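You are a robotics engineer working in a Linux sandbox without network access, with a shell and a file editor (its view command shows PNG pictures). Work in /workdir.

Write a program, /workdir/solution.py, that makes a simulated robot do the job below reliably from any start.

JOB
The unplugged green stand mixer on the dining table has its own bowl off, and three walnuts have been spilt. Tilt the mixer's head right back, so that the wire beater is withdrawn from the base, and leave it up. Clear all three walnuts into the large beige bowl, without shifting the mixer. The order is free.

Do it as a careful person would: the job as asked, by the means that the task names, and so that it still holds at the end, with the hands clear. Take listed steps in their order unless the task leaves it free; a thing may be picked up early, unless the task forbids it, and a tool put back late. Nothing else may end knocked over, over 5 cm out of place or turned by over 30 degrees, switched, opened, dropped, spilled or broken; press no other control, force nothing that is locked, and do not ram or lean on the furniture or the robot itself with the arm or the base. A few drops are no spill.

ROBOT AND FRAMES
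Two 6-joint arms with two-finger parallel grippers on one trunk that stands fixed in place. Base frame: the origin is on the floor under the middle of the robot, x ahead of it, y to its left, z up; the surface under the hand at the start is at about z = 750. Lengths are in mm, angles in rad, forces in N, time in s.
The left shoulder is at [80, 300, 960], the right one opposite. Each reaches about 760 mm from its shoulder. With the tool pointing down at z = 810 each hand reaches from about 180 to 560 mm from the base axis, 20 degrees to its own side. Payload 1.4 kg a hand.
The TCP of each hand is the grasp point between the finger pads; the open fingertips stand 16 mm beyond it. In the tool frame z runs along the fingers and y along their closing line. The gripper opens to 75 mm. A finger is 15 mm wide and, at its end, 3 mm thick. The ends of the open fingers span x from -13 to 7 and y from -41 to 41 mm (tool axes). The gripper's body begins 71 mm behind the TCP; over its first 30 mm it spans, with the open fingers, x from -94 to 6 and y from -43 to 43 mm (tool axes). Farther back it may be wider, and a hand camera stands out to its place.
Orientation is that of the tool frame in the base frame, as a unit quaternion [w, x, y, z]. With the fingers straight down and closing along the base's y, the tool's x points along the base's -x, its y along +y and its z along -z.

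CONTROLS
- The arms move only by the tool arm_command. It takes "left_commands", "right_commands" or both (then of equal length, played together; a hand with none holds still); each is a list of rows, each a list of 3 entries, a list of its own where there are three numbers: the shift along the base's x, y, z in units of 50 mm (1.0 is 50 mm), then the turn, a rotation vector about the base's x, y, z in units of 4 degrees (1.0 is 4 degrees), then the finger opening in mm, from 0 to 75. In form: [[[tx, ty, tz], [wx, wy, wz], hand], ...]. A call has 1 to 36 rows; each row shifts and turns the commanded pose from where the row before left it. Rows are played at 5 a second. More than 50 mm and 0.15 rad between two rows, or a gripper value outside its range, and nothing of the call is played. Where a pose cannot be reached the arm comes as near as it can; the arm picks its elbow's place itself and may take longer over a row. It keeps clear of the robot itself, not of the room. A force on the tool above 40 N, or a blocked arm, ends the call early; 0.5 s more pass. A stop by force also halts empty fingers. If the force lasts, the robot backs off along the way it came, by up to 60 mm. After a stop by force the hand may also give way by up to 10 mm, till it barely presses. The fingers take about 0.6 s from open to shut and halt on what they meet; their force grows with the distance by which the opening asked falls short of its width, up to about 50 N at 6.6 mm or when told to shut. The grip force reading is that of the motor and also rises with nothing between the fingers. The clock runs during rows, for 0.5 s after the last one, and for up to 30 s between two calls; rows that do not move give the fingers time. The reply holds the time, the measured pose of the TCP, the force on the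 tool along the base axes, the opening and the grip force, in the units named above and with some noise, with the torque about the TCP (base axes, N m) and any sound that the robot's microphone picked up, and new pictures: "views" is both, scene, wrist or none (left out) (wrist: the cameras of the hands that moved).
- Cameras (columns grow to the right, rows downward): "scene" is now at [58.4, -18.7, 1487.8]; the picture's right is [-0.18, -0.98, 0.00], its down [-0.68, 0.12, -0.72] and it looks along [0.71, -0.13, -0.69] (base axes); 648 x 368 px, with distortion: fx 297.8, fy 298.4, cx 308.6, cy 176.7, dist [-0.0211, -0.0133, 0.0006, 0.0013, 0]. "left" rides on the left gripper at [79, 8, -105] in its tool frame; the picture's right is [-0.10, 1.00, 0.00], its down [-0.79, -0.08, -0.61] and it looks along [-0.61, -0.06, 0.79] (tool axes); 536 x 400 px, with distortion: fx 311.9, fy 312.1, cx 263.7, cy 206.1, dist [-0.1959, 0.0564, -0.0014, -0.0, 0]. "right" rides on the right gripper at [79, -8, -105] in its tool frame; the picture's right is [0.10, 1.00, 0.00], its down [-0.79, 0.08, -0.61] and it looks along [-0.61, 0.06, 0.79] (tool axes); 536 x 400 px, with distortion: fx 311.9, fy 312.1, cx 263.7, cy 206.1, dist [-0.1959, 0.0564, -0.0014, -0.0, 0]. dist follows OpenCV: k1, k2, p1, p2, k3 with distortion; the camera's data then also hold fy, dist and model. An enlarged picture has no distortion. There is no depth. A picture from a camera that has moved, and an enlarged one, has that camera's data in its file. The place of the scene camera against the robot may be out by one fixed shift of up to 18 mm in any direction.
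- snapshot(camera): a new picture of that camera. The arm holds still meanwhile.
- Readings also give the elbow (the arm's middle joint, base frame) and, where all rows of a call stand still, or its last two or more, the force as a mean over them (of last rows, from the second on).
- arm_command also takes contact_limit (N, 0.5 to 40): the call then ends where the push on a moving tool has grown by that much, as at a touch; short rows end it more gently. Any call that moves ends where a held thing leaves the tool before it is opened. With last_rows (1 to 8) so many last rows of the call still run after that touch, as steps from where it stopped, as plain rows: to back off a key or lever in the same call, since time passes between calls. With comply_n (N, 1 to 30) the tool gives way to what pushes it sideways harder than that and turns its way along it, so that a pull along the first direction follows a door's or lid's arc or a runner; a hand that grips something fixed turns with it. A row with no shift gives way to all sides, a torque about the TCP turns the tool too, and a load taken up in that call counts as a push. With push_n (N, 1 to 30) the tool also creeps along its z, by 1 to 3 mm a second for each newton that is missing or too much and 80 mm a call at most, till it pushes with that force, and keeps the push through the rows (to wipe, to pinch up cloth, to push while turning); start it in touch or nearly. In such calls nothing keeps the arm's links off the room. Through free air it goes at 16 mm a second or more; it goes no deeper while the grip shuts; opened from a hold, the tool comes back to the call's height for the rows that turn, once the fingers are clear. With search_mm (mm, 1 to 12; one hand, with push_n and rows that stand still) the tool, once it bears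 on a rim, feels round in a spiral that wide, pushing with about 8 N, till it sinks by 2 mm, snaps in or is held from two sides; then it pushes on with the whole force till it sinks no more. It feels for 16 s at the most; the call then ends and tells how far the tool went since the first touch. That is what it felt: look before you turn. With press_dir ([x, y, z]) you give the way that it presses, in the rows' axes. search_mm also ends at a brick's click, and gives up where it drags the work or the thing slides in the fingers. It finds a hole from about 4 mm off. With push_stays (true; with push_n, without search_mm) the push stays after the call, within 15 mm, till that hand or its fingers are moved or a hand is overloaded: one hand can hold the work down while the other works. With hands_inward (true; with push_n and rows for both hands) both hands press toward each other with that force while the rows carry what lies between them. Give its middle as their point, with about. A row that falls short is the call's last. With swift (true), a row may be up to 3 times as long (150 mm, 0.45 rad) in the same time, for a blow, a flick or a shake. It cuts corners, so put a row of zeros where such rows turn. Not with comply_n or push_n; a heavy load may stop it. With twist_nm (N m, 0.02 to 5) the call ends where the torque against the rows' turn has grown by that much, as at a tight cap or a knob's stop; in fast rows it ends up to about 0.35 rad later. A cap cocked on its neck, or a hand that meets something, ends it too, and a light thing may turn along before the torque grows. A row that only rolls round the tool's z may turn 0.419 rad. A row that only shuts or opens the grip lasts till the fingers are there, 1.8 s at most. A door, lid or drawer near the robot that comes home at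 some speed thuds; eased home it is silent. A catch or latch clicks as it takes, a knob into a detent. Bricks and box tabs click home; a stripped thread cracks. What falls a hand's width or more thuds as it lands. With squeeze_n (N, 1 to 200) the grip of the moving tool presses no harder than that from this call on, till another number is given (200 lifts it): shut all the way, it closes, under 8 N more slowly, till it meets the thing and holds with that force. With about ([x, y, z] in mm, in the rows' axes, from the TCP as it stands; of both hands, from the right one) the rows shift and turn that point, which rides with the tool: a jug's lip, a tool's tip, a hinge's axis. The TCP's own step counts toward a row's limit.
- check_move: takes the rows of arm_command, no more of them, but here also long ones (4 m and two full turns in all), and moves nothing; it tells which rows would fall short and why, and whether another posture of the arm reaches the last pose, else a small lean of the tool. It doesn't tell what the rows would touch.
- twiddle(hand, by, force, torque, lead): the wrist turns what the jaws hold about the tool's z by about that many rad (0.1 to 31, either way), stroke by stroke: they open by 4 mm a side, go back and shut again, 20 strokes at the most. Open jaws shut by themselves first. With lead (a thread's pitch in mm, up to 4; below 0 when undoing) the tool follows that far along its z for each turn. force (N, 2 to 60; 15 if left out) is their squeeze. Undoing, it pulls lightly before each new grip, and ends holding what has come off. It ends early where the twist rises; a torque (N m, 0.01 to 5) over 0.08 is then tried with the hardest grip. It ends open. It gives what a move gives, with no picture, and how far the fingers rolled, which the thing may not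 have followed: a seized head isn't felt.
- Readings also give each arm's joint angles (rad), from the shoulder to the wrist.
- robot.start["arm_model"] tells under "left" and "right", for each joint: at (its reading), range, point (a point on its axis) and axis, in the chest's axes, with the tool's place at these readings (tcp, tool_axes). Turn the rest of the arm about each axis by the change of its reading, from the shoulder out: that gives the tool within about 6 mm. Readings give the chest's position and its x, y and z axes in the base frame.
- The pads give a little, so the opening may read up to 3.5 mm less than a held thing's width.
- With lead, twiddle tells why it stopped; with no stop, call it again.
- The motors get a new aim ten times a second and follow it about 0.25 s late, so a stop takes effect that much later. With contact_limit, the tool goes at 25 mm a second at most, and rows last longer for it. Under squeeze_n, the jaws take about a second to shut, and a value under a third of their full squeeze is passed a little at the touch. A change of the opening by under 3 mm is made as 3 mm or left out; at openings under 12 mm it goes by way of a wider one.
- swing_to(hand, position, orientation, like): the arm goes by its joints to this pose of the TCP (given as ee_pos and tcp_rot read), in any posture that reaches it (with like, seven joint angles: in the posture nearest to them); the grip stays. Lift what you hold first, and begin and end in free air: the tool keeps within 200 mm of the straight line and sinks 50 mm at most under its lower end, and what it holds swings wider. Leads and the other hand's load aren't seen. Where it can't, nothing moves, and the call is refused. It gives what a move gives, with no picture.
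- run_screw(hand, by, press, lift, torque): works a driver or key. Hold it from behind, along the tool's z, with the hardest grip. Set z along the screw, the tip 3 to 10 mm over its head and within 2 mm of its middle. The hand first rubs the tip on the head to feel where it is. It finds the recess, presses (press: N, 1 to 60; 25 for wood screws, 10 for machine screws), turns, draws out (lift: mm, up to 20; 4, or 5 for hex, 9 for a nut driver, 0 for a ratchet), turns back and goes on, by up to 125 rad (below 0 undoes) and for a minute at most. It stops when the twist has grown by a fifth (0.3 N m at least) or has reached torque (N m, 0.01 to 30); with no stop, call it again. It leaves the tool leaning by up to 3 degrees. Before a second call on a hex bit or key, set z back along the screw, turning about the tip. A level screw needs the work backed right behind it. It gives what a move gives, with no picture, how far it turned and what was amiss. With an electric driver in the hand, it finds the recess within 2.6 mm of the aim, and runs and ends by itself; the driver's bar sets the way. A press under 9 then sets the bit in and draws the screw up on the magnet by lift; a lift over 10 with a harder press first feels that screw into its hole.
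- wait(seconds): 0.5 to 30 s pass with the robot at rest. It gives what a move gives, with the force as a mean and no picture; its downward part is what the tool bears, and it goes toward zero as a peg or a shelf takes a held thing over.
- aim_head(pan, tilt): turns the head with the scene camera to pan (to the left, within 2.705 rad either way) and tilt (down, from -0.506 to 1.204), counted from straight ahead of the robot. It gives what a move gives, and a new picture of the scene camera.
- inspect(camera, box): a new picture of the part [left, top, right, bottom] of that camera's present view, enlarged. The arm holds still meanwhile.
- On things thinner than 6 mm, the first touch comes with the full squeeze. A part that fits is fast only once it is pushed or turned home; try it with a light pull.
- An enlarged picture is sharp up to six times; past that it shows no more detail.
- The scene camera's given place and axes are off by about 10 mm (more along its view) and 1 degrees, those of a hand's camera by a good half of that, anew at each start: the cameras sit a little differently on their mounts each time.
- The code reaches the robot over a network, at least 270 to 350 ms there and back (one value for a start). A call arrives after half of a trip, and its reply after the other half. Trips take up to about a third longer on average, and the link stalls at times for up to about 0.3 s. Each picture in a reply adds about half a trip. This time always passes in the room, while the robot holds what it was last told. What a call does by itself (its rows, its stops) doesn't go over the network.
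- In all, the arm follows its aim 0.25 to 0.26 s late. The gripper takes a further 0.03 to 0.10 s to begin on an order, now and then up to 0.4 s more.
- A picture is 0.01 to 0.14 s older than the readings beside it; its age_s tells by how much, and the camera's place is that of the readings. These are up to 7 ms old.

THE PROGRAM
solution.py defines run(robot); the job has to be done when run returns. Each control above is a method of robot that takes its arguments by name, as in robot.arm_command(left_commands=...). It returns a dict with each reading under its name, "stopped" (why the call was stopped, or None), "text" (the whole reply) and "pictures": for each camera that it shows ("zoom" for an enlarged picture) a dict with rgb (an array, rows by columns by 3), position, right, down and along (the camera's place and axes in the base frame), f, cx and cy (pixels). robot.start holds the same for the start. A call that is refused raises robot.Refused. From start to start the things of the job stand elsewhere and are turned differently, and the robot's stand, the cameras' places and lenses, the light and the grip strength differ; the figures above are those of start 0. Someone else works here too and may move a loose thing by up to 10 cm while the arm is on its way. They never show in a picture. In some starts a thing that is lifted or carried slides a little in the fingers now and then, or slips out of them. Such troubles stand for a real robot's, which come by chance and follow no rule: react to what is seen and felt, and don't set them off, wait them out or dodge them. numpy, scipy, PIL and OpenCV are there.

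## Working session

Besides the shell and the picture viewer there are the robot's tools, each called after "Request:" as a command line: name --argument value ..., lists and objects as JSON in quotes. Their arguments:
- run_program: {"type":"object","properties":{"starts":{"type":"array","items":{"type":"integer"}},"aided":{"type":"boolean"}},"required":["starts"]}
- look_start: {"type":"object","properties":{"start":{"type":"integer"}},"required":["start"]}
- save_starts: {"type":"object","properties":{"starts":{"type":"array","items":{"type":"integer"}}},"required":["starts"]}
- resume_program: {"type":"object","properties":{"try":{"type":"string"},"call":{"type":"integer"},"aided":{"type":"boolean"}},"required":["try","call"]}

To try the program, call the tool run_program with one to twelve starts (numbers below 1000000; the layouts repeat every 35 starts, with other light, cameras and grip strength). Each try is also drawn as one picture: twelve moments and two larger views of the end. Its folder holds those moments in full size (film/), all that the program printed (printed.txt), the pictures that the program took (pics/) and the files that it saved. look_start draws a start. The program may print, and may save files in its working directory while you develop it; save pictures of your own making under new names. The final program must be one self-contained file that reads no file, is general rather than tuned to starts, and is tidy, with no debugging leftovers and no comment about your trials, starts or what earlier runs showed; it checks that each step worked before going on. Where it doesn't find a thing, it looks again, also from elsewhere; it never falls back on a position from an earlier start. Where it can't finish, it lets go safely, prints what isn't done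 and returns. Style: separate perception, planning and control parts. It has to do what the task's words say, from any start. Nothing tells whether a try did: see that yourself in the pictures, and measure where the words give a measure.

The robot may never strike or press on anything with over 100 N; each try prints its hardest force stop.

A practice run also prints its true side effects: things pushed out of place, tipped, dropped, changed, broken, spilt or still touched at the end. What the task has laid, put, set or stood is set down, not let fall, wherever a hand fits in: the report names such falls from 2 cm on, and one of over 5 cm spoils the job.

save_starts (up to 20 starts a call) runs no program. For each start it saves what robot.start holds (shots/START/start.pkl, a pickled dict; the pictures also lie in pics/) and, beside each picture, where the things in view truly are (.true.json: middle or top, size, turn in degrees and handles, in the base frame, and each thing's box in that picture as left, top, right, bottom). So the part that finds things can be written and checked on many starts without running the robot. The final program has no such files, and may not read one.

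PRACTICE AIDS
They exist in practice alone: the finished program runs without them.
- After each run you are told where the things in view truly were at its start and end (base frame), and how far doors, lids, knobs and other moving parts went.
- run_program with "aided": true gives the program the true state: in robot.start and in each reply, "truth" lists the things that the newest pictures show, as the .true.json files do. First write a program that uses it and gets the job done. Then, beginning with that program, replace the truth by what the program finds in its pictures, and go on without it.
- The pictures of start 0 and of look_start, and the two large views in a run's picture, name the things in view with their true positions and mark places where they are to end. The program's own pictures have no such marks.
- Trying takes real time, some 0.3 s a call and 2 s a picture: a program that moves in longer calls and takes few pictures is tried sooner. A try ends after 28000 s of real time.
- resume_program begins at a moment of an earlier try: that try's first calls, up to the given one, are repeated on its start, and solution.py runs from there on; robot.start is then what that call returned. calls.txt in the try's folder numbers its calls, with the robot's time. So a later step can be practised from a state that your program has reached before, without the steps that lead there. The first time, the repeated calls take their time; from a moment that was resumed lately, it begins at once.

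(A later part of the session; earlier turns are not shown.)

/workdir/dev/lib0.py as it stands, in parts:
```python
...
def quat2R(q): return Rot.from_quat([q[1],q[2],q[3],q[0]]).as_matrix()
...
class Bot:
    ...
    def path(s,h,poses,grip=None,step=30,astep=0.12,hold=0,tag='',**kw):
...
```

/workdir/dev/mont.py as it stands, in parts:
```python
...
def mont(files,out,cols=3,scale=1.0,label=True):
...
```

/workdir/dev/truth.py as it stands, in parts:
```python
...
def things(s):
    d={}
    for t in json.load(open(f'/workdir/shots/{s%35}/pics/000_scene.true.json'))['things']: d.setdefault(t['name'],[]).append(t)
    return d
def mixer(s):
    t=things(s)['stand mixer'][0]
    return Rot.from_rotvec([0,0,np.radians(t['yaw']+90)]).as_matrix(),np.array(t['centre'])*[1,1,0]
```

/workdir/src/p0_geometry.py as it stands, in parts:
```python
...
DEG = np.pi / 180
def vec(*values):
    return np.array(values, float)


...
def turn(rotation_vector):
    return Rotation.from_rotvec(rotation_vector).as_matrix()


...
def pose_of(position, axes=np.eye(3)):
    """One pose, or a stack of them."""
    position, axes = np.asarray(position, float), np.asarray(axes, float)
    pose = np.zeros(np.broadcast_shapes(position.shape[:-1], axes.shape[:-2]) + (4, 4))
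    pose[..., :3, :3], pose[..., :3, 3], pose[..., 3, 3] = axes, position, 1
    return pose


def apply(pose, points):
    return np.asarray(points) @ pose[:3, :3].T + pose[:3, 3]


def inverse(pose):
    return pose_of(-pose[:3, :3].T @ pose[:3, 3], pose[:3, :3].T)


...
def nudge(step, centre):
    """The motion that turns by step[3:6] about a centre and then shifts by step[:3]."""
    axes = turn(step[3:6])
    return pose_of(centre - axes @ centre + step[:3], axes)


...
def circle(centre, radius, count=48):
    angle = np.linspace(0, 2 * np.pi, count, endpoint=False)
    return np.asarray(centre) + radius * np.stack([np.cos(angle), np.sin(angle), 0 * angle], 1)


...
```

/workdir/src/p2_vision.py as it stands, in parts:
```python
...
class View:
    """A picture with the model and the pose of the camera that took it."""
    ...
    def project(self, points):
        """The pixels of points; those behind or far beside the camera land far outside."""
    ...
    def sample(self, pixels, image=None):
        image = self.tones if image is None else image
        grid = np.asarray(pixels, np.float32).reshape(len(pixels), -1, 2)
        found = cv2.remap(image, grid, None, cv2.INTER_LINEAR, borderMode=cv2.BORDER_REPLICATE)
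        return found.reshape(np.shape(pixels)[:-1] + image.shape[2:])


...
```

```bash
cd /workdir && cat dev/mont.py && cat dev/geomfit.py | head -80 && ls runs/007_start0/pics runs/006_start0/pics runs/005_start0/pics && python3 -c "
import json
print(json.dumps(json.load(open('shots/0/pics/000_scene.true.json')),indent=0)[:100])
for t in json.load(open('shots/0/pics/000_scene.true.json'))['things']: print(t)"
```

```text
import sys,cv2,numpy as np,glob
def mont(files,out,cols=3,scale=1.0,label=True):
    ims=[cv2.imread(f) if isinstance(f,str) else f for f in files]
    h=max(i.shape[0] for i in ims); w=max(i.shape[1] for i in ims)
    rows=(len(ims)+cols-1)//cols
    M=np.zeros((rows*h,cols*w,3),np.uint8)
    for k,i in enumerate(ims):
        i=i.copy()
        if label and isinstance(files[k],str): cv2.putText(i,'/'.join(files[k].split('/')[-3::2])[:-4],(4,14),0,0.45,(0,255,255),1)
        M[k//cols*h:k//cols*h+i.shape[0],k%cols*w:k%cols*w+i.shape[1]]=i
    if scale!=1: M=cv2.resize(M,None,fx=scale,fy=scale,interpolation=cv2.INTER_AREA if scale<1 else cv2.INTER_CUBIC)
    cv2.imwrite(out,M)
if __name__=='__main__':
    mont(sys.argv[4:],sys.argv[1],int(sys.argv[2]),float(sys.argv[3]))
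import sys; sys.path.insert(0,'dev')
exec(open('src/p0_geometry.py').read()); exec(open('src/p2_vision.py').read())
import pickle, truth
from mont import mont
np.set_printoptions(suppress=True,linewidth=200,precision=1)
G=dict(b0l=172,b0w=120,b1z=776,b1l=175,b1w=123,b2l=167,b2w=115,bc=21,
 h0z=978,h0f=-135,h0b=145,h0w=58,h1z=1015,h1b=172,h2z=1061,h2f=-139,h2w=61,h2b=175,h3z=1098,h3f=-94,h3b=173,h3w=56,hc=11,
 lv=35,lc=7,hr=5.5,dr=52,dz=790,tz=822,lw=51,lz=851,uw=55,uz=901,tw=45,tz2=915,wr=3.5,cf=58,cb=158,cw=58,R=16.5,wz=0.5)
try: G.update(pickle.load(open('dev/G.pkl','rb')))
except Exception: pass
def shapes(g):
    g=type('g',(),g)
    I=np.eye(4)
    P=[slab((759,-g.b0l,g.b0l,g.b0w,g.bc),(g.b1z,-g.b1l,g.b1l,g.b1w,g.bc),(785,-g.b2l,g.b2l,g.b2w,g.bc),contrast='dark'),
     slab((g.h0z,g.h0f,g.h0b,g.h0w,g.hc),(g.h1z,(g.h0f+g.h2f)/2,g.h1b,(g.h0w+g.h2w)/2,g.hc),(g.h2z,g.h2f,g.h2b,g.h2w,g.hc),(g.h3z,g.h3f,g.h3b,g.h3w,g.hc),contrast='any'),
     Wire(mirrored([(-143,g.lv,1038),(-166+g.lc,g.lv,1038),(-166,g.lv-g.lc,1038)]),6,contrast='on green',spacing=4),
     Block(np.vstack([circle((-70,0,790.5),g.dr,32),circle((-70,0,785),g.dr,32)]),contrast='light'),
     Wire(mirrored([(-70,3,g.tz2),(-70,g.tw,g.tz2),(-70,g.uw,g.uz),(-70,g.lw,g.lz),(-70,0,g.tz)]),g.wr,contrast='light'),
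     slab((785,g.cf,g.cb,g.cw,8),(974,g.cf,g.cb,g.cw,8),contrast='dark')]
    return [(p,I) for p in P]+[(Ball(17,contrast='warm'),pose_of(c)) for c in((-130,70,799),(-130,-70,799),(-110,0,804.5))]
def draw(v,parts):
    im=cv2.resize(v.rgb[:,:,::-1],None,fx=1.5,fy=1.5,interpolation=cv2.INTER_CUBIC); o=Outline(v,parts); off,cl=o.edges(3)
    for p,n,f,c in zip(o.pixels,o.normals,off,cl):
        cv2.circle(im,tuple(int(a) for a in((p+.5)*1.5-.5)*4),5,(0,255,0) if c>.3 and abs(f)<1.2 else (0,0,255),-1,shift=2)
    return im
if __name__=='__main__':
  runs=[]
  for s in [0,1,2,6,9,18,28,29,64,47,45,49]:
    log=pickle.load(open(f'runs/007_start{s}/log.pkl','rb')); M,C=truth.mixer(s); T=pose_of(C,M)
    vs=[View(p['zoom'],inverse(T)) for tag,_,r,p in log if tag in('all','base','head')]
    runs.append([s,vs,np.zeros(6)])
  log=pickle.load(open('runs/005_start0/log.pkl','rb')); M,C=truth.mixer(0); T=pose_of(C,M)
  pics=[p for _,_,r,p in log if p]
  runs.append(['h1',[View(pics[0]['right'],inverse(T))],np.zeros(6)]); runs.append(['h2',[View(pics[1]['right'],inverse(T)),View(pics[2]['zoom'],inverse(T))],np.zeros(6)])
  sp=vec(15,15,15,.02,.02,.02); base=shapes(G)
  bld=lambda P,vs: (lambda x:[(p,nudge(x,vs[0].eye)@t) for p,t in P])
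  for r in runs:
    v=r[1][0]; sh,sc=Outline(v,base).best_shift(24,3); r[2][3:]=v.pose[:3,:3]@vec(-sh[1],sh[0],0)/v.focal[0]
    r[2],sup=fit_outline(r[1],bld(base,r[1]),r[2],sp,[10,8,6,4,3],prior=np.zeros(6)); print(r[0],sh,round(sc,2),r[2]*[1,1,1,57,57,57],round(sup,2))
  from scipy.spatial import cKDTree
  keys=list(G)
  for it,reach in enumerate([6,5,4,3,3]):
    P0=shapes(G); Ps=[shapes({**G,k:G[k]+.2}) for k in keys]; A=[];B=[];W=[]
    for i,(s,vs,x) in enumerate(runs):
      N=nudge(x,vs[0].eye); eye=apply(inverse(N),vs[0].eye)
      def dense(p,t):
        sp0=p.spacing; p.spacing=1.; l,n=p.outline(apply(inverse(t),eye)); p.spacing=sp0; return apply(t,l),n
      D=[[dense(p,t) for p,t in P] for P in Ps]; trees=[[cKDTree(unit(d[0]-eye)) for d in dd] for dd in D]
      for v in vs:
        parts=bld(P0,vs)(x); o=Outline(v,parts); off,cl=o.edges(reach); J=np.zeros((len(off),len(keys)+6*len(runs)))
        for k in range(6): J[:,len(keys)+6*i+k]=((o.placed(bld(P0,vs)(x+1e-3*sp*np.eye(6)[k]))-o.pixels)*o.normals).sum(1)*1e3
        for j,(p,t) in enumerate(P0):
          m=o.part==j
          if not m.any(): continue
          pts=apply(t,o.local[m]); ray=unit(pts-eye)
          for k in range(len(keys)):
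            _,ix=trees[k][j].query(ray); q,n=D[k][j][0][ix],D[k][j][1][ix]
            J[m,k]=np.clip(((q-pts)*n).sum(1)/.2,-2,2)*v.focal[0]/((apply(N,pts)-v.eye)@v.pose[:3,2])
        A.append(J);B.append(off);W.append(cl)
    A=np.vstack(A);B=np.concatenate(B);W=np.concatenate(W); d=np.zeros(A.shape[1])
    pr=np.r_[np.full(len(keys),1/3**2),np.ones(6*len(runs))]; x0=np.r_[np.zeros(len(keys)),np.concatenate([-r[2]/sp for r in runs])]
    for tol in(3,2,1.2,1,1):
        w=.1*W/(1+((B-A@d)/tol)**2)**2; d=np.linalg.solve(A.T@(w[:,None]*A)+np.diag(pr),A.T@(w*B)+pr*x0)
    for k,dd in zip(keys,d): G[k]+=dd
    for i,r in enumerate(runs): r[2]=r[2]+d[len(keys)+6*i:][:6]*sp
    print(np.median(abs(B-A@d)),{k:round(float(v),1) for k,v in G.items()} if it==4 else '')
  pickle.dump(G,open('dev/G.pkl','wb')); pickle.dump({r[0]:r[2] for r in runs},open('dev/camcorr.pkl','wb'))
  P=shapes(G); mont([draw(v,bld(P,r[1])(r[2])) for r in runs if r[0] in(47,'h1','h2') for v in r[1][-2:]],'/tmp/m.png',2,0.8)
runs/005_start0/pics:
000_left.json
000_left.png
000_right.json
000_right.png
000_scene.json
000_scene.png
001_right.json
001_right.png
001_scene.json
001_scene.png
002_right.json
002_right.png
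002_scene.json
002_scene.png
003_zoom.json
003_zoom.png
004_right.json
004_right.png
004_scene.json
004_scene.png
005_zoom.json
005_zoom.png
006_right.json
006_right.png
006_scene.json
006_scene.png
007_scene.json
007_scene.png
008_scene.json
008_scene.png
009_right.json
009_right.png
009_scene.json
009_scene.png
010_right.json
010_right.png
010_scene.json
010_scene.png
011_right.json
011_right.png
011_scene.json
011_scene.png
012_scene.json
012_scene.png
013_scene.json
013_scene.png
014_right.json
014_right.png
014_scene.json
014_scene.png
015_scene.json
015_scene.png
016_scene.json
016_scene.png
017_right.json
017_right.png
017_scene.json
017_scene.png
018_scene.json
018_scene.png
019_scene.json
019_scene.png
020_right.json
020_right.png
020_scene.json
020_scene.png
021_right.json
021_right.png
021_scene.json
021_scene.png
022_right.json
022_right.png
022_scene.json
022_scene.png
023_right.json
023_right.png
023_scene.json
023_scene.png
024_right.json
024_right.png
024_scene.json
024_scene.png
025_zoom.json
025_zoom.png

runs/006_start0/pics:
000_left.json
000_left.png
000_right.json
000_right.png
000_scene.json
000_scene.png
004_right.json
004_right.png
004_scene.json
004_scene.png
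011_scene.json
011_scene.png
018_scene.json
018_scene.png
025_scene.json
025_scene.png
032_scene.json
032_scene.png
039_scene.json
039_scene.png
041_right.json
041_right.png
042_right.json
042_right.png
042_scene.json
042_scene.png
043_right.json
043_right.png
043_scene.json
043_scene.png
044_right.json
044_right.png
044_scene.json
044_scene.png
045_right.json
045_right.png
045_scene.json
045_scene.png
046_zoom.json
046_zoom.png

runs/007_start0/pics:
000_left.json
000_left.png
000_right.json
000_right.png
000_scene.json
000_scene.png
003_scene.json
003_scene.png
004_zoom.json
004_zoom.png
005_zoom.json
005_zoom.png
006_zoom.json
006_zoom.png
007_zoom.json
007_zoom.png
{
"time_s": 0.0,
"things": [
{
"name": "stand mixer head",
"centre": [
731.0,
-150.0,
1036.0
],
"han
{'name': 'stand mixer head', 'centre': [731.0, -150.0, 1036.0], 'handles': [[554.0, -150.0, 1038.0]], 'moves': 'turns', 'axis': [0.0, 1.0, 0.0], 'pivot': [855.0, -150.0, 982.0], 'now': -0.0, 'shut_open': [0.0, 50.0], 'box': [287, 83, 351, 181]}
{'name': 'walnut', 'centre': [590.0, -220.0, 800.0], 'size': [34.0, 34.0, 31.0], 'yaw': 0.0, 'tilt': 0, 'foot_top_z': [785.0, 816.0], 'box': [340, 212, 351, 224]}
{'name': 'batter bowl', 'centre': [575.0, 162.0, 796.0], 'size': [210.0, 200.0, 91.0], 'yaw': 28.0, 'tilt': 0, 'foot_top_z': [750.0, 841.0], 'box': [174, 204, 252, 271]}
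{'name': 'walnut', 'centre': [590.0, -80.0, 800.0], 'size': [34.0, 34.0, 31.0], 'yaw': 0.0, 'tilt': 0, 'foot_top_z': [785.0, 816.0], 'box': [295, 219, 306, 231]}
{'name': 'walnut', 'centre': [610.0, -150.0, 806.0], 'size': [34.0, 34.0, 31.0], 'yaw': 0.0, 'tilt': 0, 'foot_top_z': [790.0, 821.0], 'box': [317, 209, 327, 221]}
{'name': 'stand mixer beater', 'centre': [650.0, -150.0, 881.0], 'moves': 'turns', 'axis': [0.0, 0.0, 1.0], 'pivot': [650.0, -150.0, 938.0], 'now': 0.0, 'shut_open': [0.0, 180.0], 'box': [300, 178, 339, 205]}
{'name': 'stand mixer', 'centre': [720.0, -150.0, 862.0], 'size': [254.0, 350.0, 224.0], 'yaw': -90.0, 'tilt': 0, 'foot_top_z': [750.0, 974.0], 'box': [275, 137, 363, 245]}
```

View /workdir/start0/pics/000_scene.png

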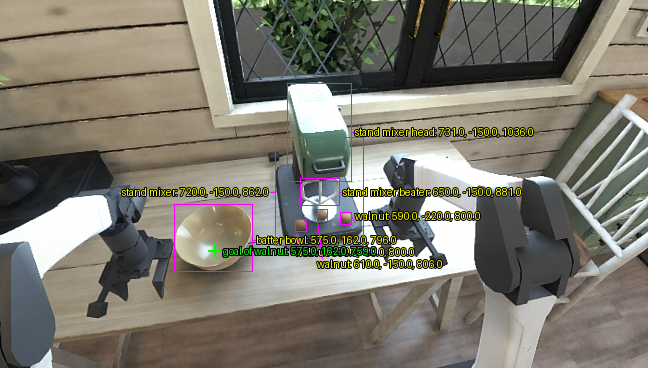

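```bash
cd /workdir && python3 dev/mont.py /tmp/m.png 3 0.8 runs/007_start{0,6,29,18}/pics/00{4,5,7}_zoom.png
```

```text
(no output)
```

View /tmp/m.png

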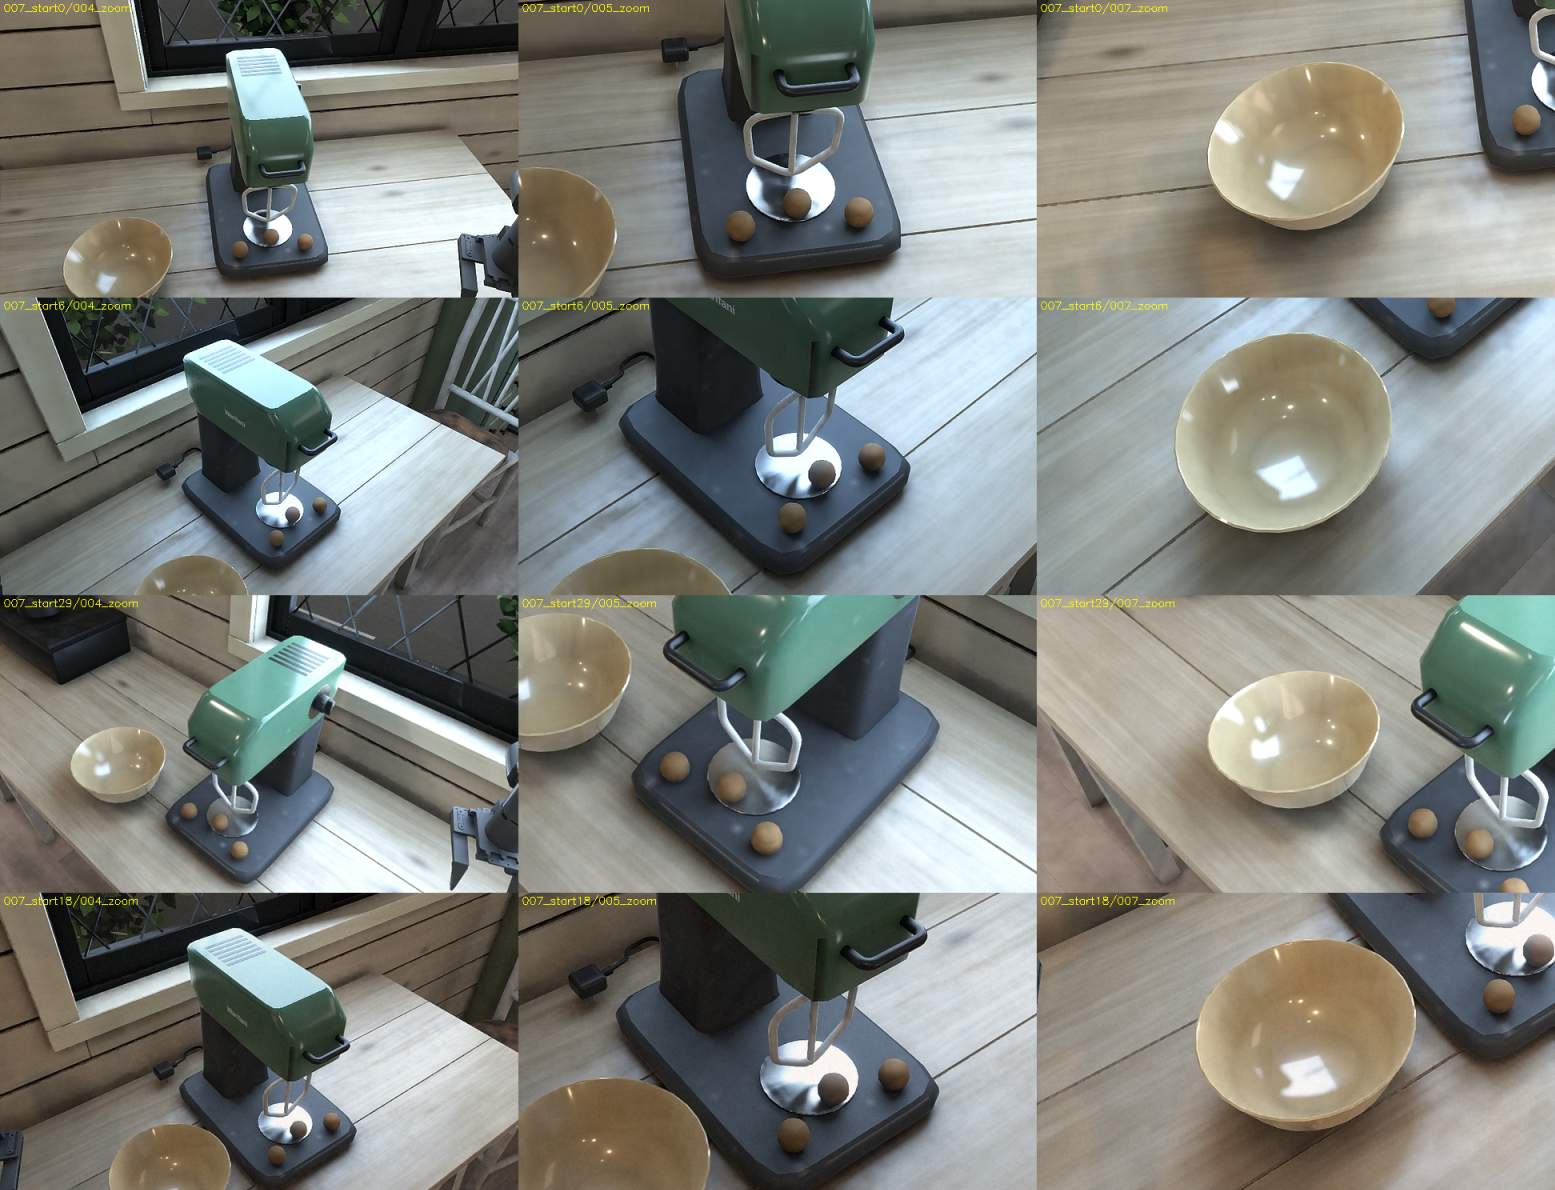

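```bash
cd /workdir && ls runs/004_start0/pics | grep png; cat dev/e1.py; python3 dev/mont.py /tmp/m.png 3 0.8 $(ls runs/004_start0/pics/*zoom.png) runs/005_start0/pics/00{1,2,4}_right.png
```

```text
000_left.png
000_right.png
000_scene.png
005_scene.png
009_zoom.png
010_right.png
012_zoom.png
013_right.png
016_zoom.png
017_right.png
019_zoom.png
020_right.png
023_zoom.png
024_right.png
027_zoom.png
028_right.png
031_zoom.png
032_right.png
035_zoom.png
036_right.png
def run(robot):
    b=Bot(robot); h='right'
    for hh in('left','right'): print(ik(hh,*b.pose(hh)), robot.start[hh+'_joint angles'])
    r=b.move(h,b.cmd[h][0]); b.show(h,'zero'); print(r['text'])
    b.move(h,b.cmd[h][0]); b.show(h,'zero')
    b.move(h,[380,-250,1050]); b.show(h)
    b.move(h,b.cmd[h][0]); b.show(h,'zero')
    r=b.take(robot.aim_head(pan=0.0,tilt=0.8)); print(r['text'])
    P=np.array([360,20,1150.])
    b.move('left',[330,450,950])
    for k,(az,t,ro,g) in enumerate([(90,90,0,75),(90,90,45,75),(90,90,-45,75),(90,90,-45,32),(90,90,-45,0),(90,90,45,0),(90,90,-90,75),(90,90,90,75)]):
        R=tool(az,t,ro); print(ik(h,P,R))
        b.move(h,P,R,grip=g,hold=3); b.show(h,str(k))
        b.zoom('scene',b.pose(h)[0]+R@[-20,0,-130],330,tag='g%d'%k)
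        b.take(robot.snapshot(camera=h),'snap')
    b.save()
```

View /tmp/m.png

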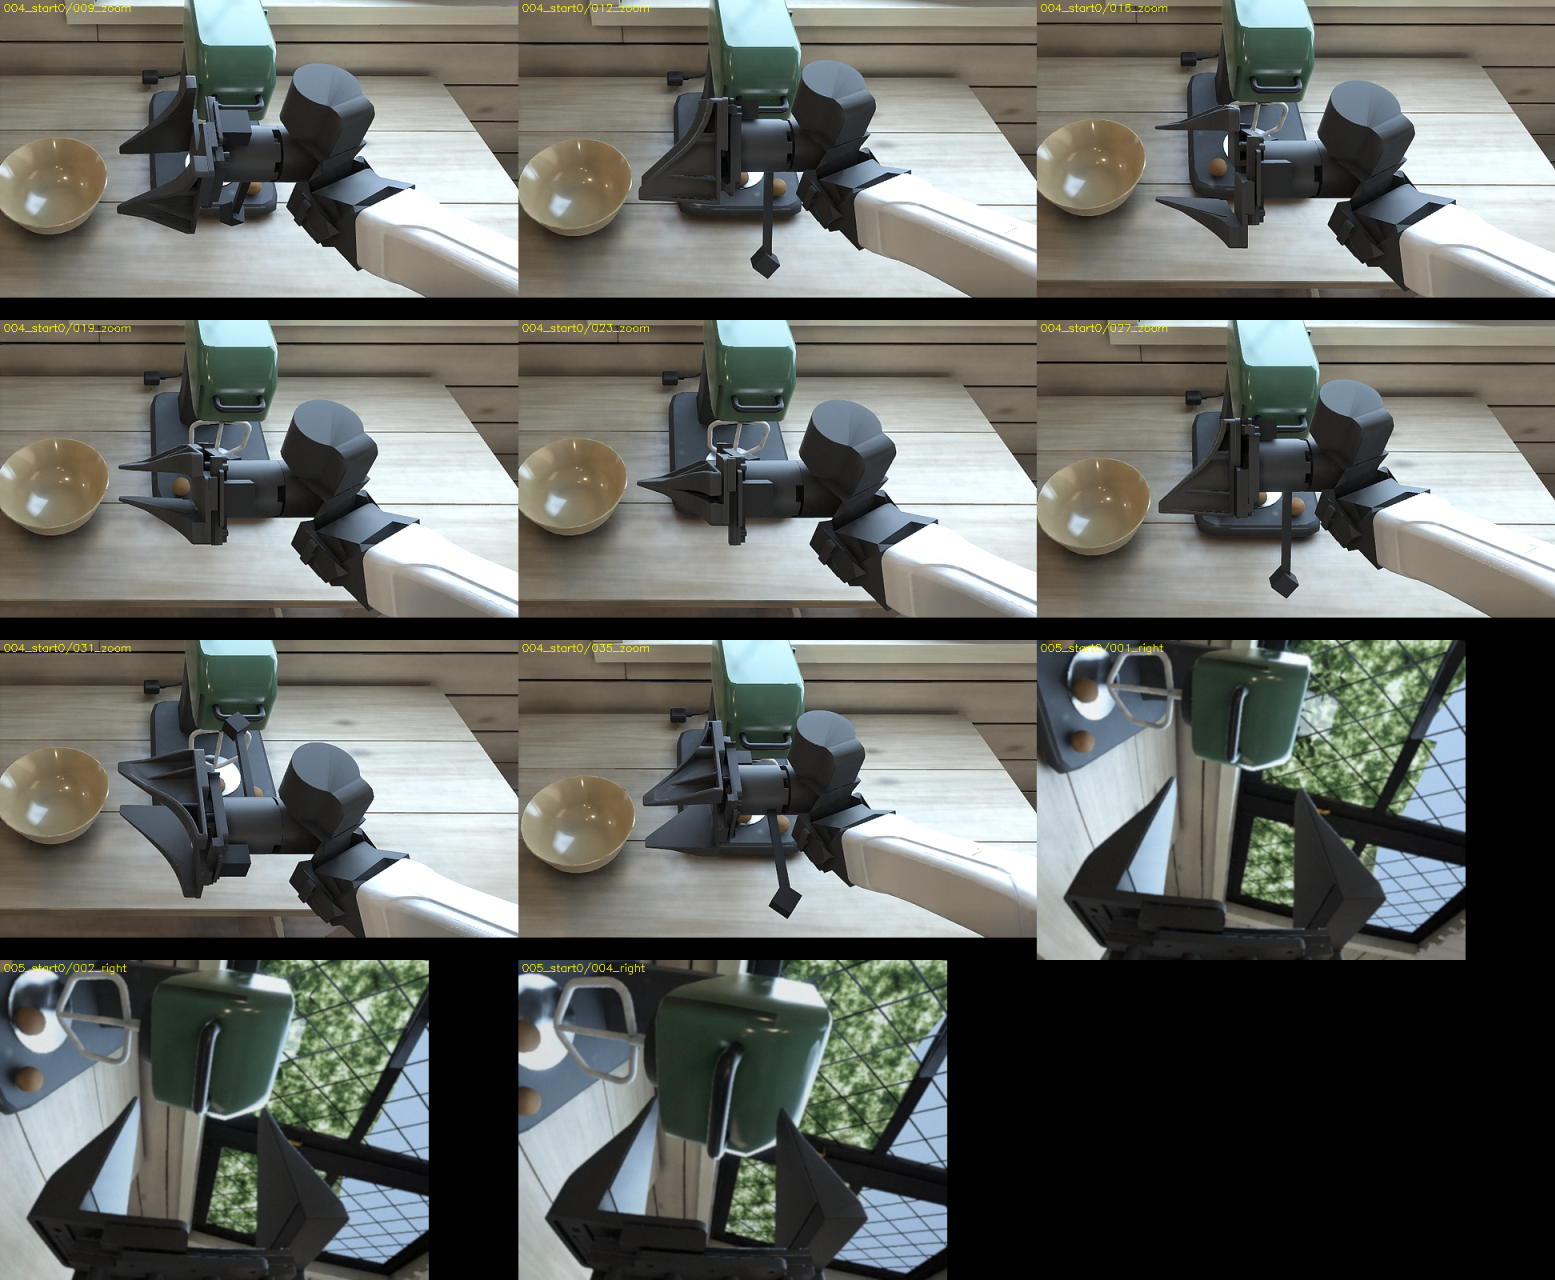

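```bash
cd /workdir && python3 dev/mont.py /tmp/m.png 4 0.72 shots/{0,1,2,3,6,29}/pics/000_{left,right}.png; python3 - <<'E'
import json,pickle,numpy as np
exec(open('dev/lib0.py').read())
np.set_printoptions(suppress=True,precision=3,linewidth=200)
for s in [0,1,2,3,6]:
    st=pickle.load(open(f'shots/{s}/start.pkl','rb'))
    for h in('left','right'):
        c=st['pictures'][h]; R=quat2R(st[h+'_tcp_rot']); p=np.array(st[h+'_ee_pos'])
        print(s,h,(R.T@(c['position']-p)).round(1),R.T@c['along'],R.T@c['right'],c['f'],c['fy'],c['cx'],c['cy'],c['dist'],c['rgb'].shape,st[h+'_grip_width'])
E
```

```text
0 left [  79.     8.4 -105.6] [-0.61  -0.058  0.79 ] [-0.097  0.995 -0.001] 311.9 312.1 263.7 206.1 [-0.196  0.056 -0.001 -0.     0.   ] (400, 536, 3) 74.9
0 right [  79.    -6.9 -104.3] [-0.61   0.059  0.79 ] [0.098 0.995 0.001] 311.9 312.1 263.7 206.1 [-0.196  0.056 -0.001 -0.     0.   ] (400, 536, 3) 74.9
1 left [  78.7    7.5 -105.4] [-0.608 -0.059  0.792] [-0.096  0.995 -0.   ] 311.9 312.1 263.7 206.1 [-0.196  0.056 -0.001 -0.     0.   ] (400, 536, 3) 75.0
1 right [  78.9   -8.6 -104.7] [-0.609  0.062  0.791] [ 0.098  0.995 -0.002] 311.9 312.1 263.7 206.1 [-0.196  0.056 -0.001 -0.     0.   ] (400, 536, 3) 75.0
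2 left [  79.2    7.  -105.4] [-0.609 -0.06   0.791] [-0.099  0.995 -0.001] 311.9 312.1 263.7 206.1 [-0.196  0.056 -0.001 -0.     0.   ] (400, 536, 3) 75.0
2 right [  79.5   -8.5 -104.6] [-0.609  0.059  0.791] [0.098 0.995 0.001] 311.9 312.1 263.7 206.1 [-0.196  0.056 -0.001 -0.     0.   ] (400, 536, 3) 75.0
3 left [  78.8    8.1 -105.6] [-0.61 -0.06  0.79] [-0.099  0.995 -0.001] 311.9 312.1 263.7 206.1 [-0.196  0.056 -0.001 -0.     0.   ] (400, 536, 3) 75.0
3 right [  78.6   -8.  -104.8] [-0.609  0.061  0.791] [ 0.097  0.995 -0.002] 311.9 312.1 263.7 206.1 [-0.196  0.056 -0.001 -0.     0.   ] (400, 536, 3) 75.0
6 left [  79.     6.9 -105.5] [-0.608 -0.058  0.791] [-0.097  0.995 -0.001] 311.9 312.1 263.7 206.1 [-0.196  0.056 -0.001 -0.     0.   ] (400, 536, 3) 75.0
6 right [  79.1   -8.4 -104.8] [-0.609  0.06   0.791] [0.098 0.995 0.   ] 311.9 312.1 263.7 206.1 [-0.196  0.056 -0.001 -0.     0.   ] (400, 536, 3) 75.0
```

View /tmp/m.png

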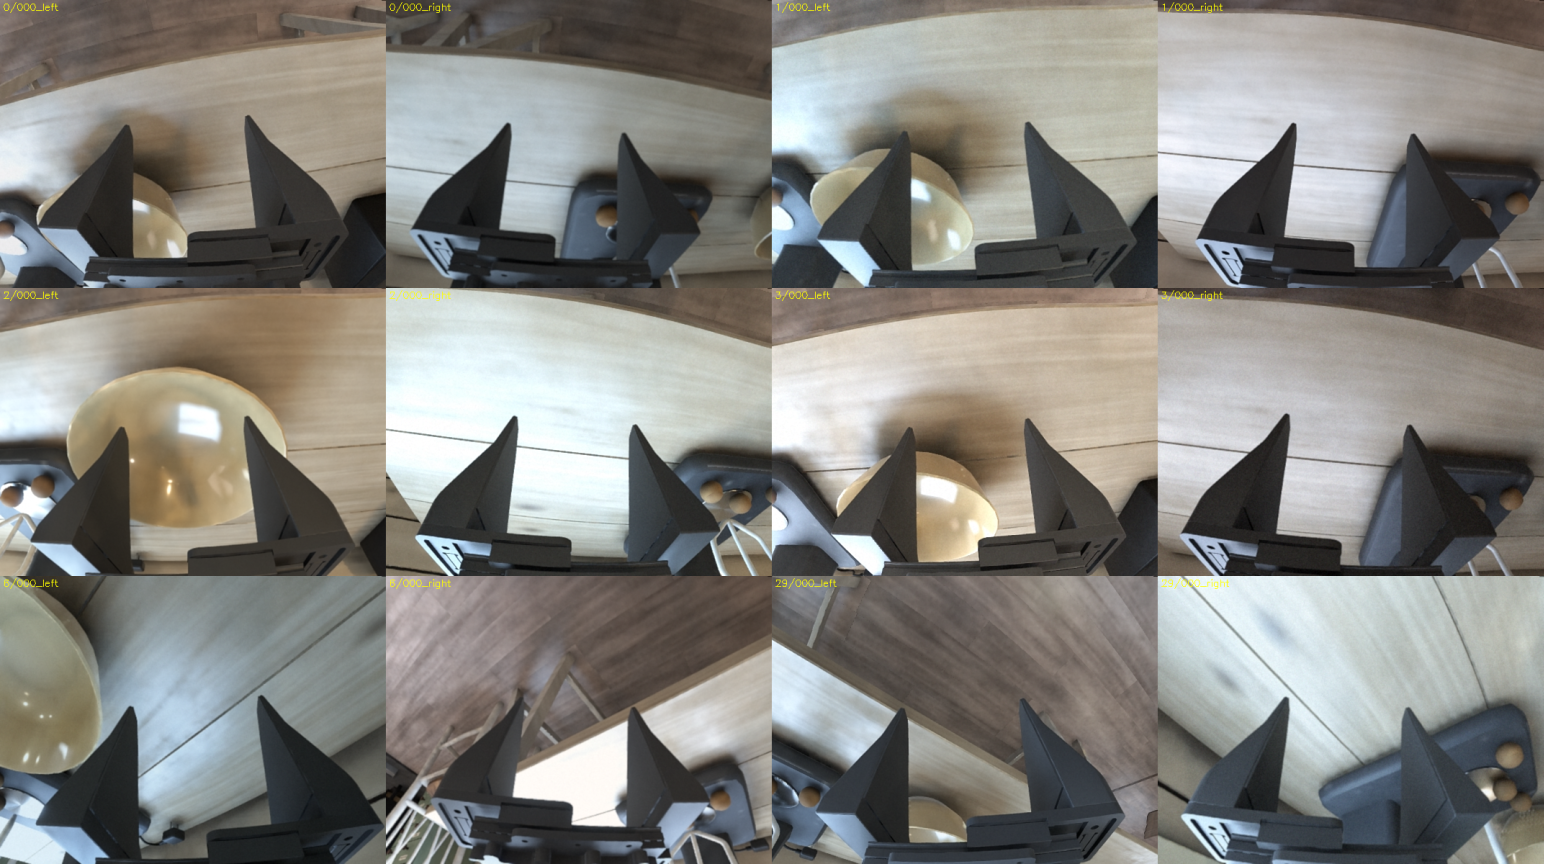

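```bash
cd /workdir && cut -c1-170 runs/006_start0/printed.txt | tail -50; python3 - <<'E'
import pickle
st=pickle.load(open('shots/0/start.pkl','rb'))
print(st.keys()); print(st['arm_model']['right'])
E
```

```text
far right t 5.1 p [ 491.1 -151.1 1035.2] err [-2.9 -1.1 -2.8] [-0.6  0.7  0.1] F [-3.5, -2.5, 0.9] w 74.9 0.1
at right t 7.1 p [ 551.5 -150.7 1040.8] err [-2.5 -0.7  2.8] [-0.2 -0.4 -0.2] F [-3.1, 0.2, 0.6] w 74.9 0.1
shut right t 11.5 p [ 552.8 -150.4 1033.5] err [-1.2 -0.4 -4.5] [ 0.5  1.1 -0.2] F [-3.8, -0.2, 0.0] w 10.9 25.9
0 F 0.0 a 0.0 r 0.3 ft -3.3 fr 3.5 10.9 [('r head', 0.0), (' mixer', [720.0, -150.0, 862.0])] []
1 F 2.0 a 0.2 r 0.4 ft -5.3 fr 3.0 10.9 [('r head', 0.0), (' mixer', [720.0, -150.0, 862.0])] []
2 F 4.0 a 0.3 r 0.3 ft -8.0 fr 5.6 10.9 [('r head', 0.0), (' mixer', [720.0, -150.0, 862.0])] []
3 F 6.0 a 0.5 r 0.6 ft -10.3 fr 4.4 10.9 [('r head', 0.1), (' mixer', [720.0, -150.0, 862.0])] []
4 F 8.0 a 0.9 r 0.7 ft -11.9 fr 3.8 10.9 [('r head', 0.2), (' mixer', [720.0, -150.0, 862.0])] []
5 F 10.0 a 1.3 r 0.9 ft -14.3 fr 3.3 10.9 [('r head', 0.5), (' mixer', [720.0, -150.0, 862.0])] []
6 F 12.0 a 2.6 r 1.0 ft -15.0 fr 1.9 10.9 [('r head', 1.7), (' mixer', [720.0, -150.0, 862.0])] []
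7 F 14.0 a 8.8 r 2.2 ft -11.5 fr -9.0 10.9 [('r head', 8.1), (' mixer', [720.0, -150.0, 862.0])] []
8 F 12.0 a 13.2 r 2.0 ft -11.8 fr -5.1 10.9 [('r head', 12.7), (' mixer', [720.0, -150.0, 862.0])] []
9 F 10.0 a 16.4 r 1.4 ft -10.7 fr -2.1 10.9 [('r head', 16.1), (' mixer', [720.0, -150.0, 862.0])] []
10 F 8.0 a 18.6 r 0.9 ft -10.6 fr 0.7 10.9 [('r head', 18.4), (' mixer', [720.0, -150.0, 862.0])] []
11 F 8.0 a 20.4 r 0.4 ft -10.8 fr 2.1 10.9 [('r head', 20.2), (' mixer', [720.0, -150.0, 862.0])] []
12 F 8.0 a 22.1 r 0.3 ft -11.1 fr 3.2 10.9 [('r head', 21.9), (' mixer', [720.0, -150.0, 862.0])] []
13 F 8.0 a 23.8 r -0.2 ft -12.7 fr 3.9 10.9 [('r head', 23.6), (' mixer', [720.0, -150.0, 862.0])] []
14 F 8.0 a 25.3 r -0.6 ft -11.9 fr 3.3 10.9 [('r head', 25.1), (' mixer', [720.0, -150.0, 862.0])] []
15 F 10.0 a 26.9 r -0.3 ft -12.3 fr 0.5 10.9 [('r head', 26.6), (' mixer', [720.0, -150.0, 862.0])] []
16 F 10.0 a 28.7 r -0.5 ft -12.8 fr 1.8 10.9 [('r head', 28.4), (' mixer', [720.0, -150.0, 862.0])] []
17 F 10.0 a 30.5 r -1.1 ft -13.4 fr 2.2 10.9 [('r head', 30.2), (' mixer', [720.0, -150.0, 862.0])] []
18 F 10.0 a 32.3 r -1.4 ft -12.6 fr 1.1 10.9 [('r head', 32.0), (' mixer', [720.0, -150.0, 862.0])] []
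19 F 10.0 a 33.9 r -1.8 ft -12.5 fr 1.5 10.9 [('r head', 33.6), (' mixer', [720.0, -150.0, 862.0])] []
20 F 10.0 a 35.8 r -1.8 ft -13.5 fr 0.6 10.9 [('r head', 35.5), (' mixer', [720.0, -150.0, 862.0])] []
21 F 10.0 a 37.4 r -2.4 ft -14.0 fr 0.8 10.9 [('r head', 37.1), (' mixer', [720.0, -150.0, 862.0])] []
22 F 10.0 a 39.0 r -2.7 ft -13.7 fr 0.9 10.9 [('r head', 38.6), (' mixer', [720.0, -150.0, 862.0])] []
23 F 10.0 a 40.6 r -3.0 ft -14.7 fr 0.8 10.9 [('r head', 40.2), (' mixer', [720.0, -150.0, 862.0])] []
24 F 10.0 a 42.3 r -3.6 ft -14.1 fr 0.4 10.9 [('r head', 41.9), (' mixer', [720.0, -150.0, 862.0])] []
25 F 10.0 a 44.2 r -3.8 ft -13.9 fr 0.4 10.9 [('r head', 43.8), (' mixer', [720.0, -150.0, 862.0])] []
26 F 10.0 a 46.2 r -4.1 ft -12.5 fr 0.1 10.9 [('r head', 45.7), (' mixer', [720.0, -150.0, 862.0])] []
27 F 10.0 a 48.2 r -4.1 ft -10.5 fr -0.6 10.9 [('r head', 47.8), (' mixer', [720.0, -150.0, 862.0])] []
28 F 10.0 a 50.0 r -4.5 ft -11.8 fr -0.5 10.9 [('r head', 49.5), (' mixer', [720.0, -150.0, 862.0])] []
29 F 10.0 a 51.2 r -5.9 ft -23.7 fr 1.1 10.9 [('r head', 50.0), (' mixer', [721.0, -150.0, 863.0])] []
30 F 12.0 a 52.4 r -7.1 ft -23.8 fr 0.9 10.9 [('r head', 50.0), (' mixer', [722.0, -150.0, 865.0])] []
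relax right t 70.3 p [ 713.2 -151.7 1244.9] err [-2.1  1.8 -1.4] [0.4 0.6 0.6] F [-5.7, -1.4, -2.4] w 10.9 29.5
[('r head', 50.0), (' mixer', [722.0, -150.0, 864.0])]
open right t 73.7 p [ 711.7 -151.7 1248.5] err [-3.6  1.8  2.2] [ 0.9 -0.3  0.7] F [-1.3, 0.7, -0.2] w 39.8 0.1
[('r head', 48.4), (' mixer', [720.0, -150.0, 862.0])]
[('r head', 48.4), (' mixer', [720.0, -150.0, 862.0])]
[('r head', 48.4)]
dict_keys(['stopped', 'text', 'time', 'left_ee_pos', 'left_tcp_rot', 'left_contact_force', 'left_torque', 'left_grip_width', 'left_finger_force', 'left_joint angles', 'left_elbow', 'right_ee_pos', 'right_tcp_rot', 'right_contact_force', 'right_torque', 'right_grip_width', 'right_finger_force', 'right_joint angles', 'right_elbow', 'chest position', 'chest axes', 'head pan, tilt', 'pictures', 'arm_model'])
{'at': [0.00454, 0.46635, 0.0, 1.62996, 1.04702, 1.57708, -0.00471], 'range': [[-2.58309, 3.01942], [-1.53589, 2.05949], [0.0, 0.0], [0.03491, 3.05433], [-1.53589, 1.53589], [0.03491, 3.10669], [-2.05949, 2.05949]], 'point': [[60.0, -300.0, -40.9], [80.0, -299.9, 0.0], [80.0, -299.9, 0.0], [198.7, -299.3, 235.8], [440.7, -298.3, 164.8], [480.1, -298.1, 90.7], [440.6, -298.5, 55.5]], 'axis': [[0.0, 0.0, 1.0], [-0.0045, 1.0, 0.0], [0.0, 0.0, 0.0], [-0.0045, 1.0, 0.0], [-0.0045, 1.0, 0.0], [-1.0, -0.0045, 0.0017], [-0.0017, -0.0063, -1.0]], 'slides': [False, False, False, False, False, False, False], 'tcp': [396.3, -299.7, -75.4], 'tool_axes': [[-1.0, -0.0092, 0.0017], [-0.0092, 0.9999, -0.0063], [-0.0017, -0.0063, -1.0]]}
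```

```bash
cd /workdir && cat > dev/bowlfit.py <<'E'
import sys; sys.path.insert(0,'dev')
exec(open('src/p0_geometry.py').read()); exec(open('src/p2_vision.py').read())
import pickle, truth
from mont import mont
cc=pickle.load(open('dev/camcorr.pkl','rb')); ims=[]
for s in [0,1,2,6,9,18,28,29,64,47,45,49]:
    log=pickle.load(open(f'runs/007_start{s}/log.pkl','rb')); M,C=truth.mixer(s); T=pose_of(C,M)
    pic=[p['zoom'] for tag,_,r,p in log if tag=='bowl'][0]
    v0=View(pic,inverse(T)); v=View(pic,T@inverse(nudge(cc[s],v0.eye))@inverse(T))
    b=truth.things(s)['batter bowl'][0]; B=pose_of(vec(*b['centre'][:2],0),turn(Z*b['yaw']*DEG)); print(s,b['size'],b['yaw'],b['centre'])
    g=np.mgrid[-130:130:.75,-130:130:.75]; P=apply(B,np.stack([g[1],-g[0],0*g[0]+841],-1))
    im=v.sample(v.project(P),v.rgb)[:,:,::-1].copy()
    for a in np.arange(0,6.28,.2): cv2.circle(im,(int((130+102*np.cos(a))/.75),int((130+102*np.sin(a))/.75)),1,(0,0,255),-1)
    ims.append(im)
mont(ims,'/tmp/m.png',4)
E
python3 dev/bowlfit.py
```

```text
0 [210.0, 200.0, 91.0] 28.0 [575.0, 162.0, 796.0]
1 [210.0, 200.0, 91.0] -163.0 [552.0, 191.0, 796.0]
2 [210.0, 200.0, 91.0] -17.0 [473.0, 280.0, 796.0]
6 [210.0, 200.0, 91.0] -162.0 [399.0, 123.0, 796.0]
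9 [210.0, 200.0, 91.0] 9.0 [354.0, 60.0, 796.0]
18 [210.0, 200.0, 91.0] 139.0 [491.0, 218.0, 796.0]
28 [210.0, 200.0, 91.0] 140.0 [513.0, 271.0, 796.0]
29 [210.0, 200.0, 91.0] 29.0 [697.0, 178.0, 796.0]
64 [210.0, 200.0, 91.0] 29.0 [697.0, 178.0, 796.0]
47 [210.0, 200.0, 91.0] 5.0 [407.0, 134.0, 796.0]
45 [210.0, 200.0, 91.0] 45.0 [460.0, 294.0, 796.0]
49 [210.0, 200.0, 91.0] -9.0 [482.0, 169.0, 796.0]
```

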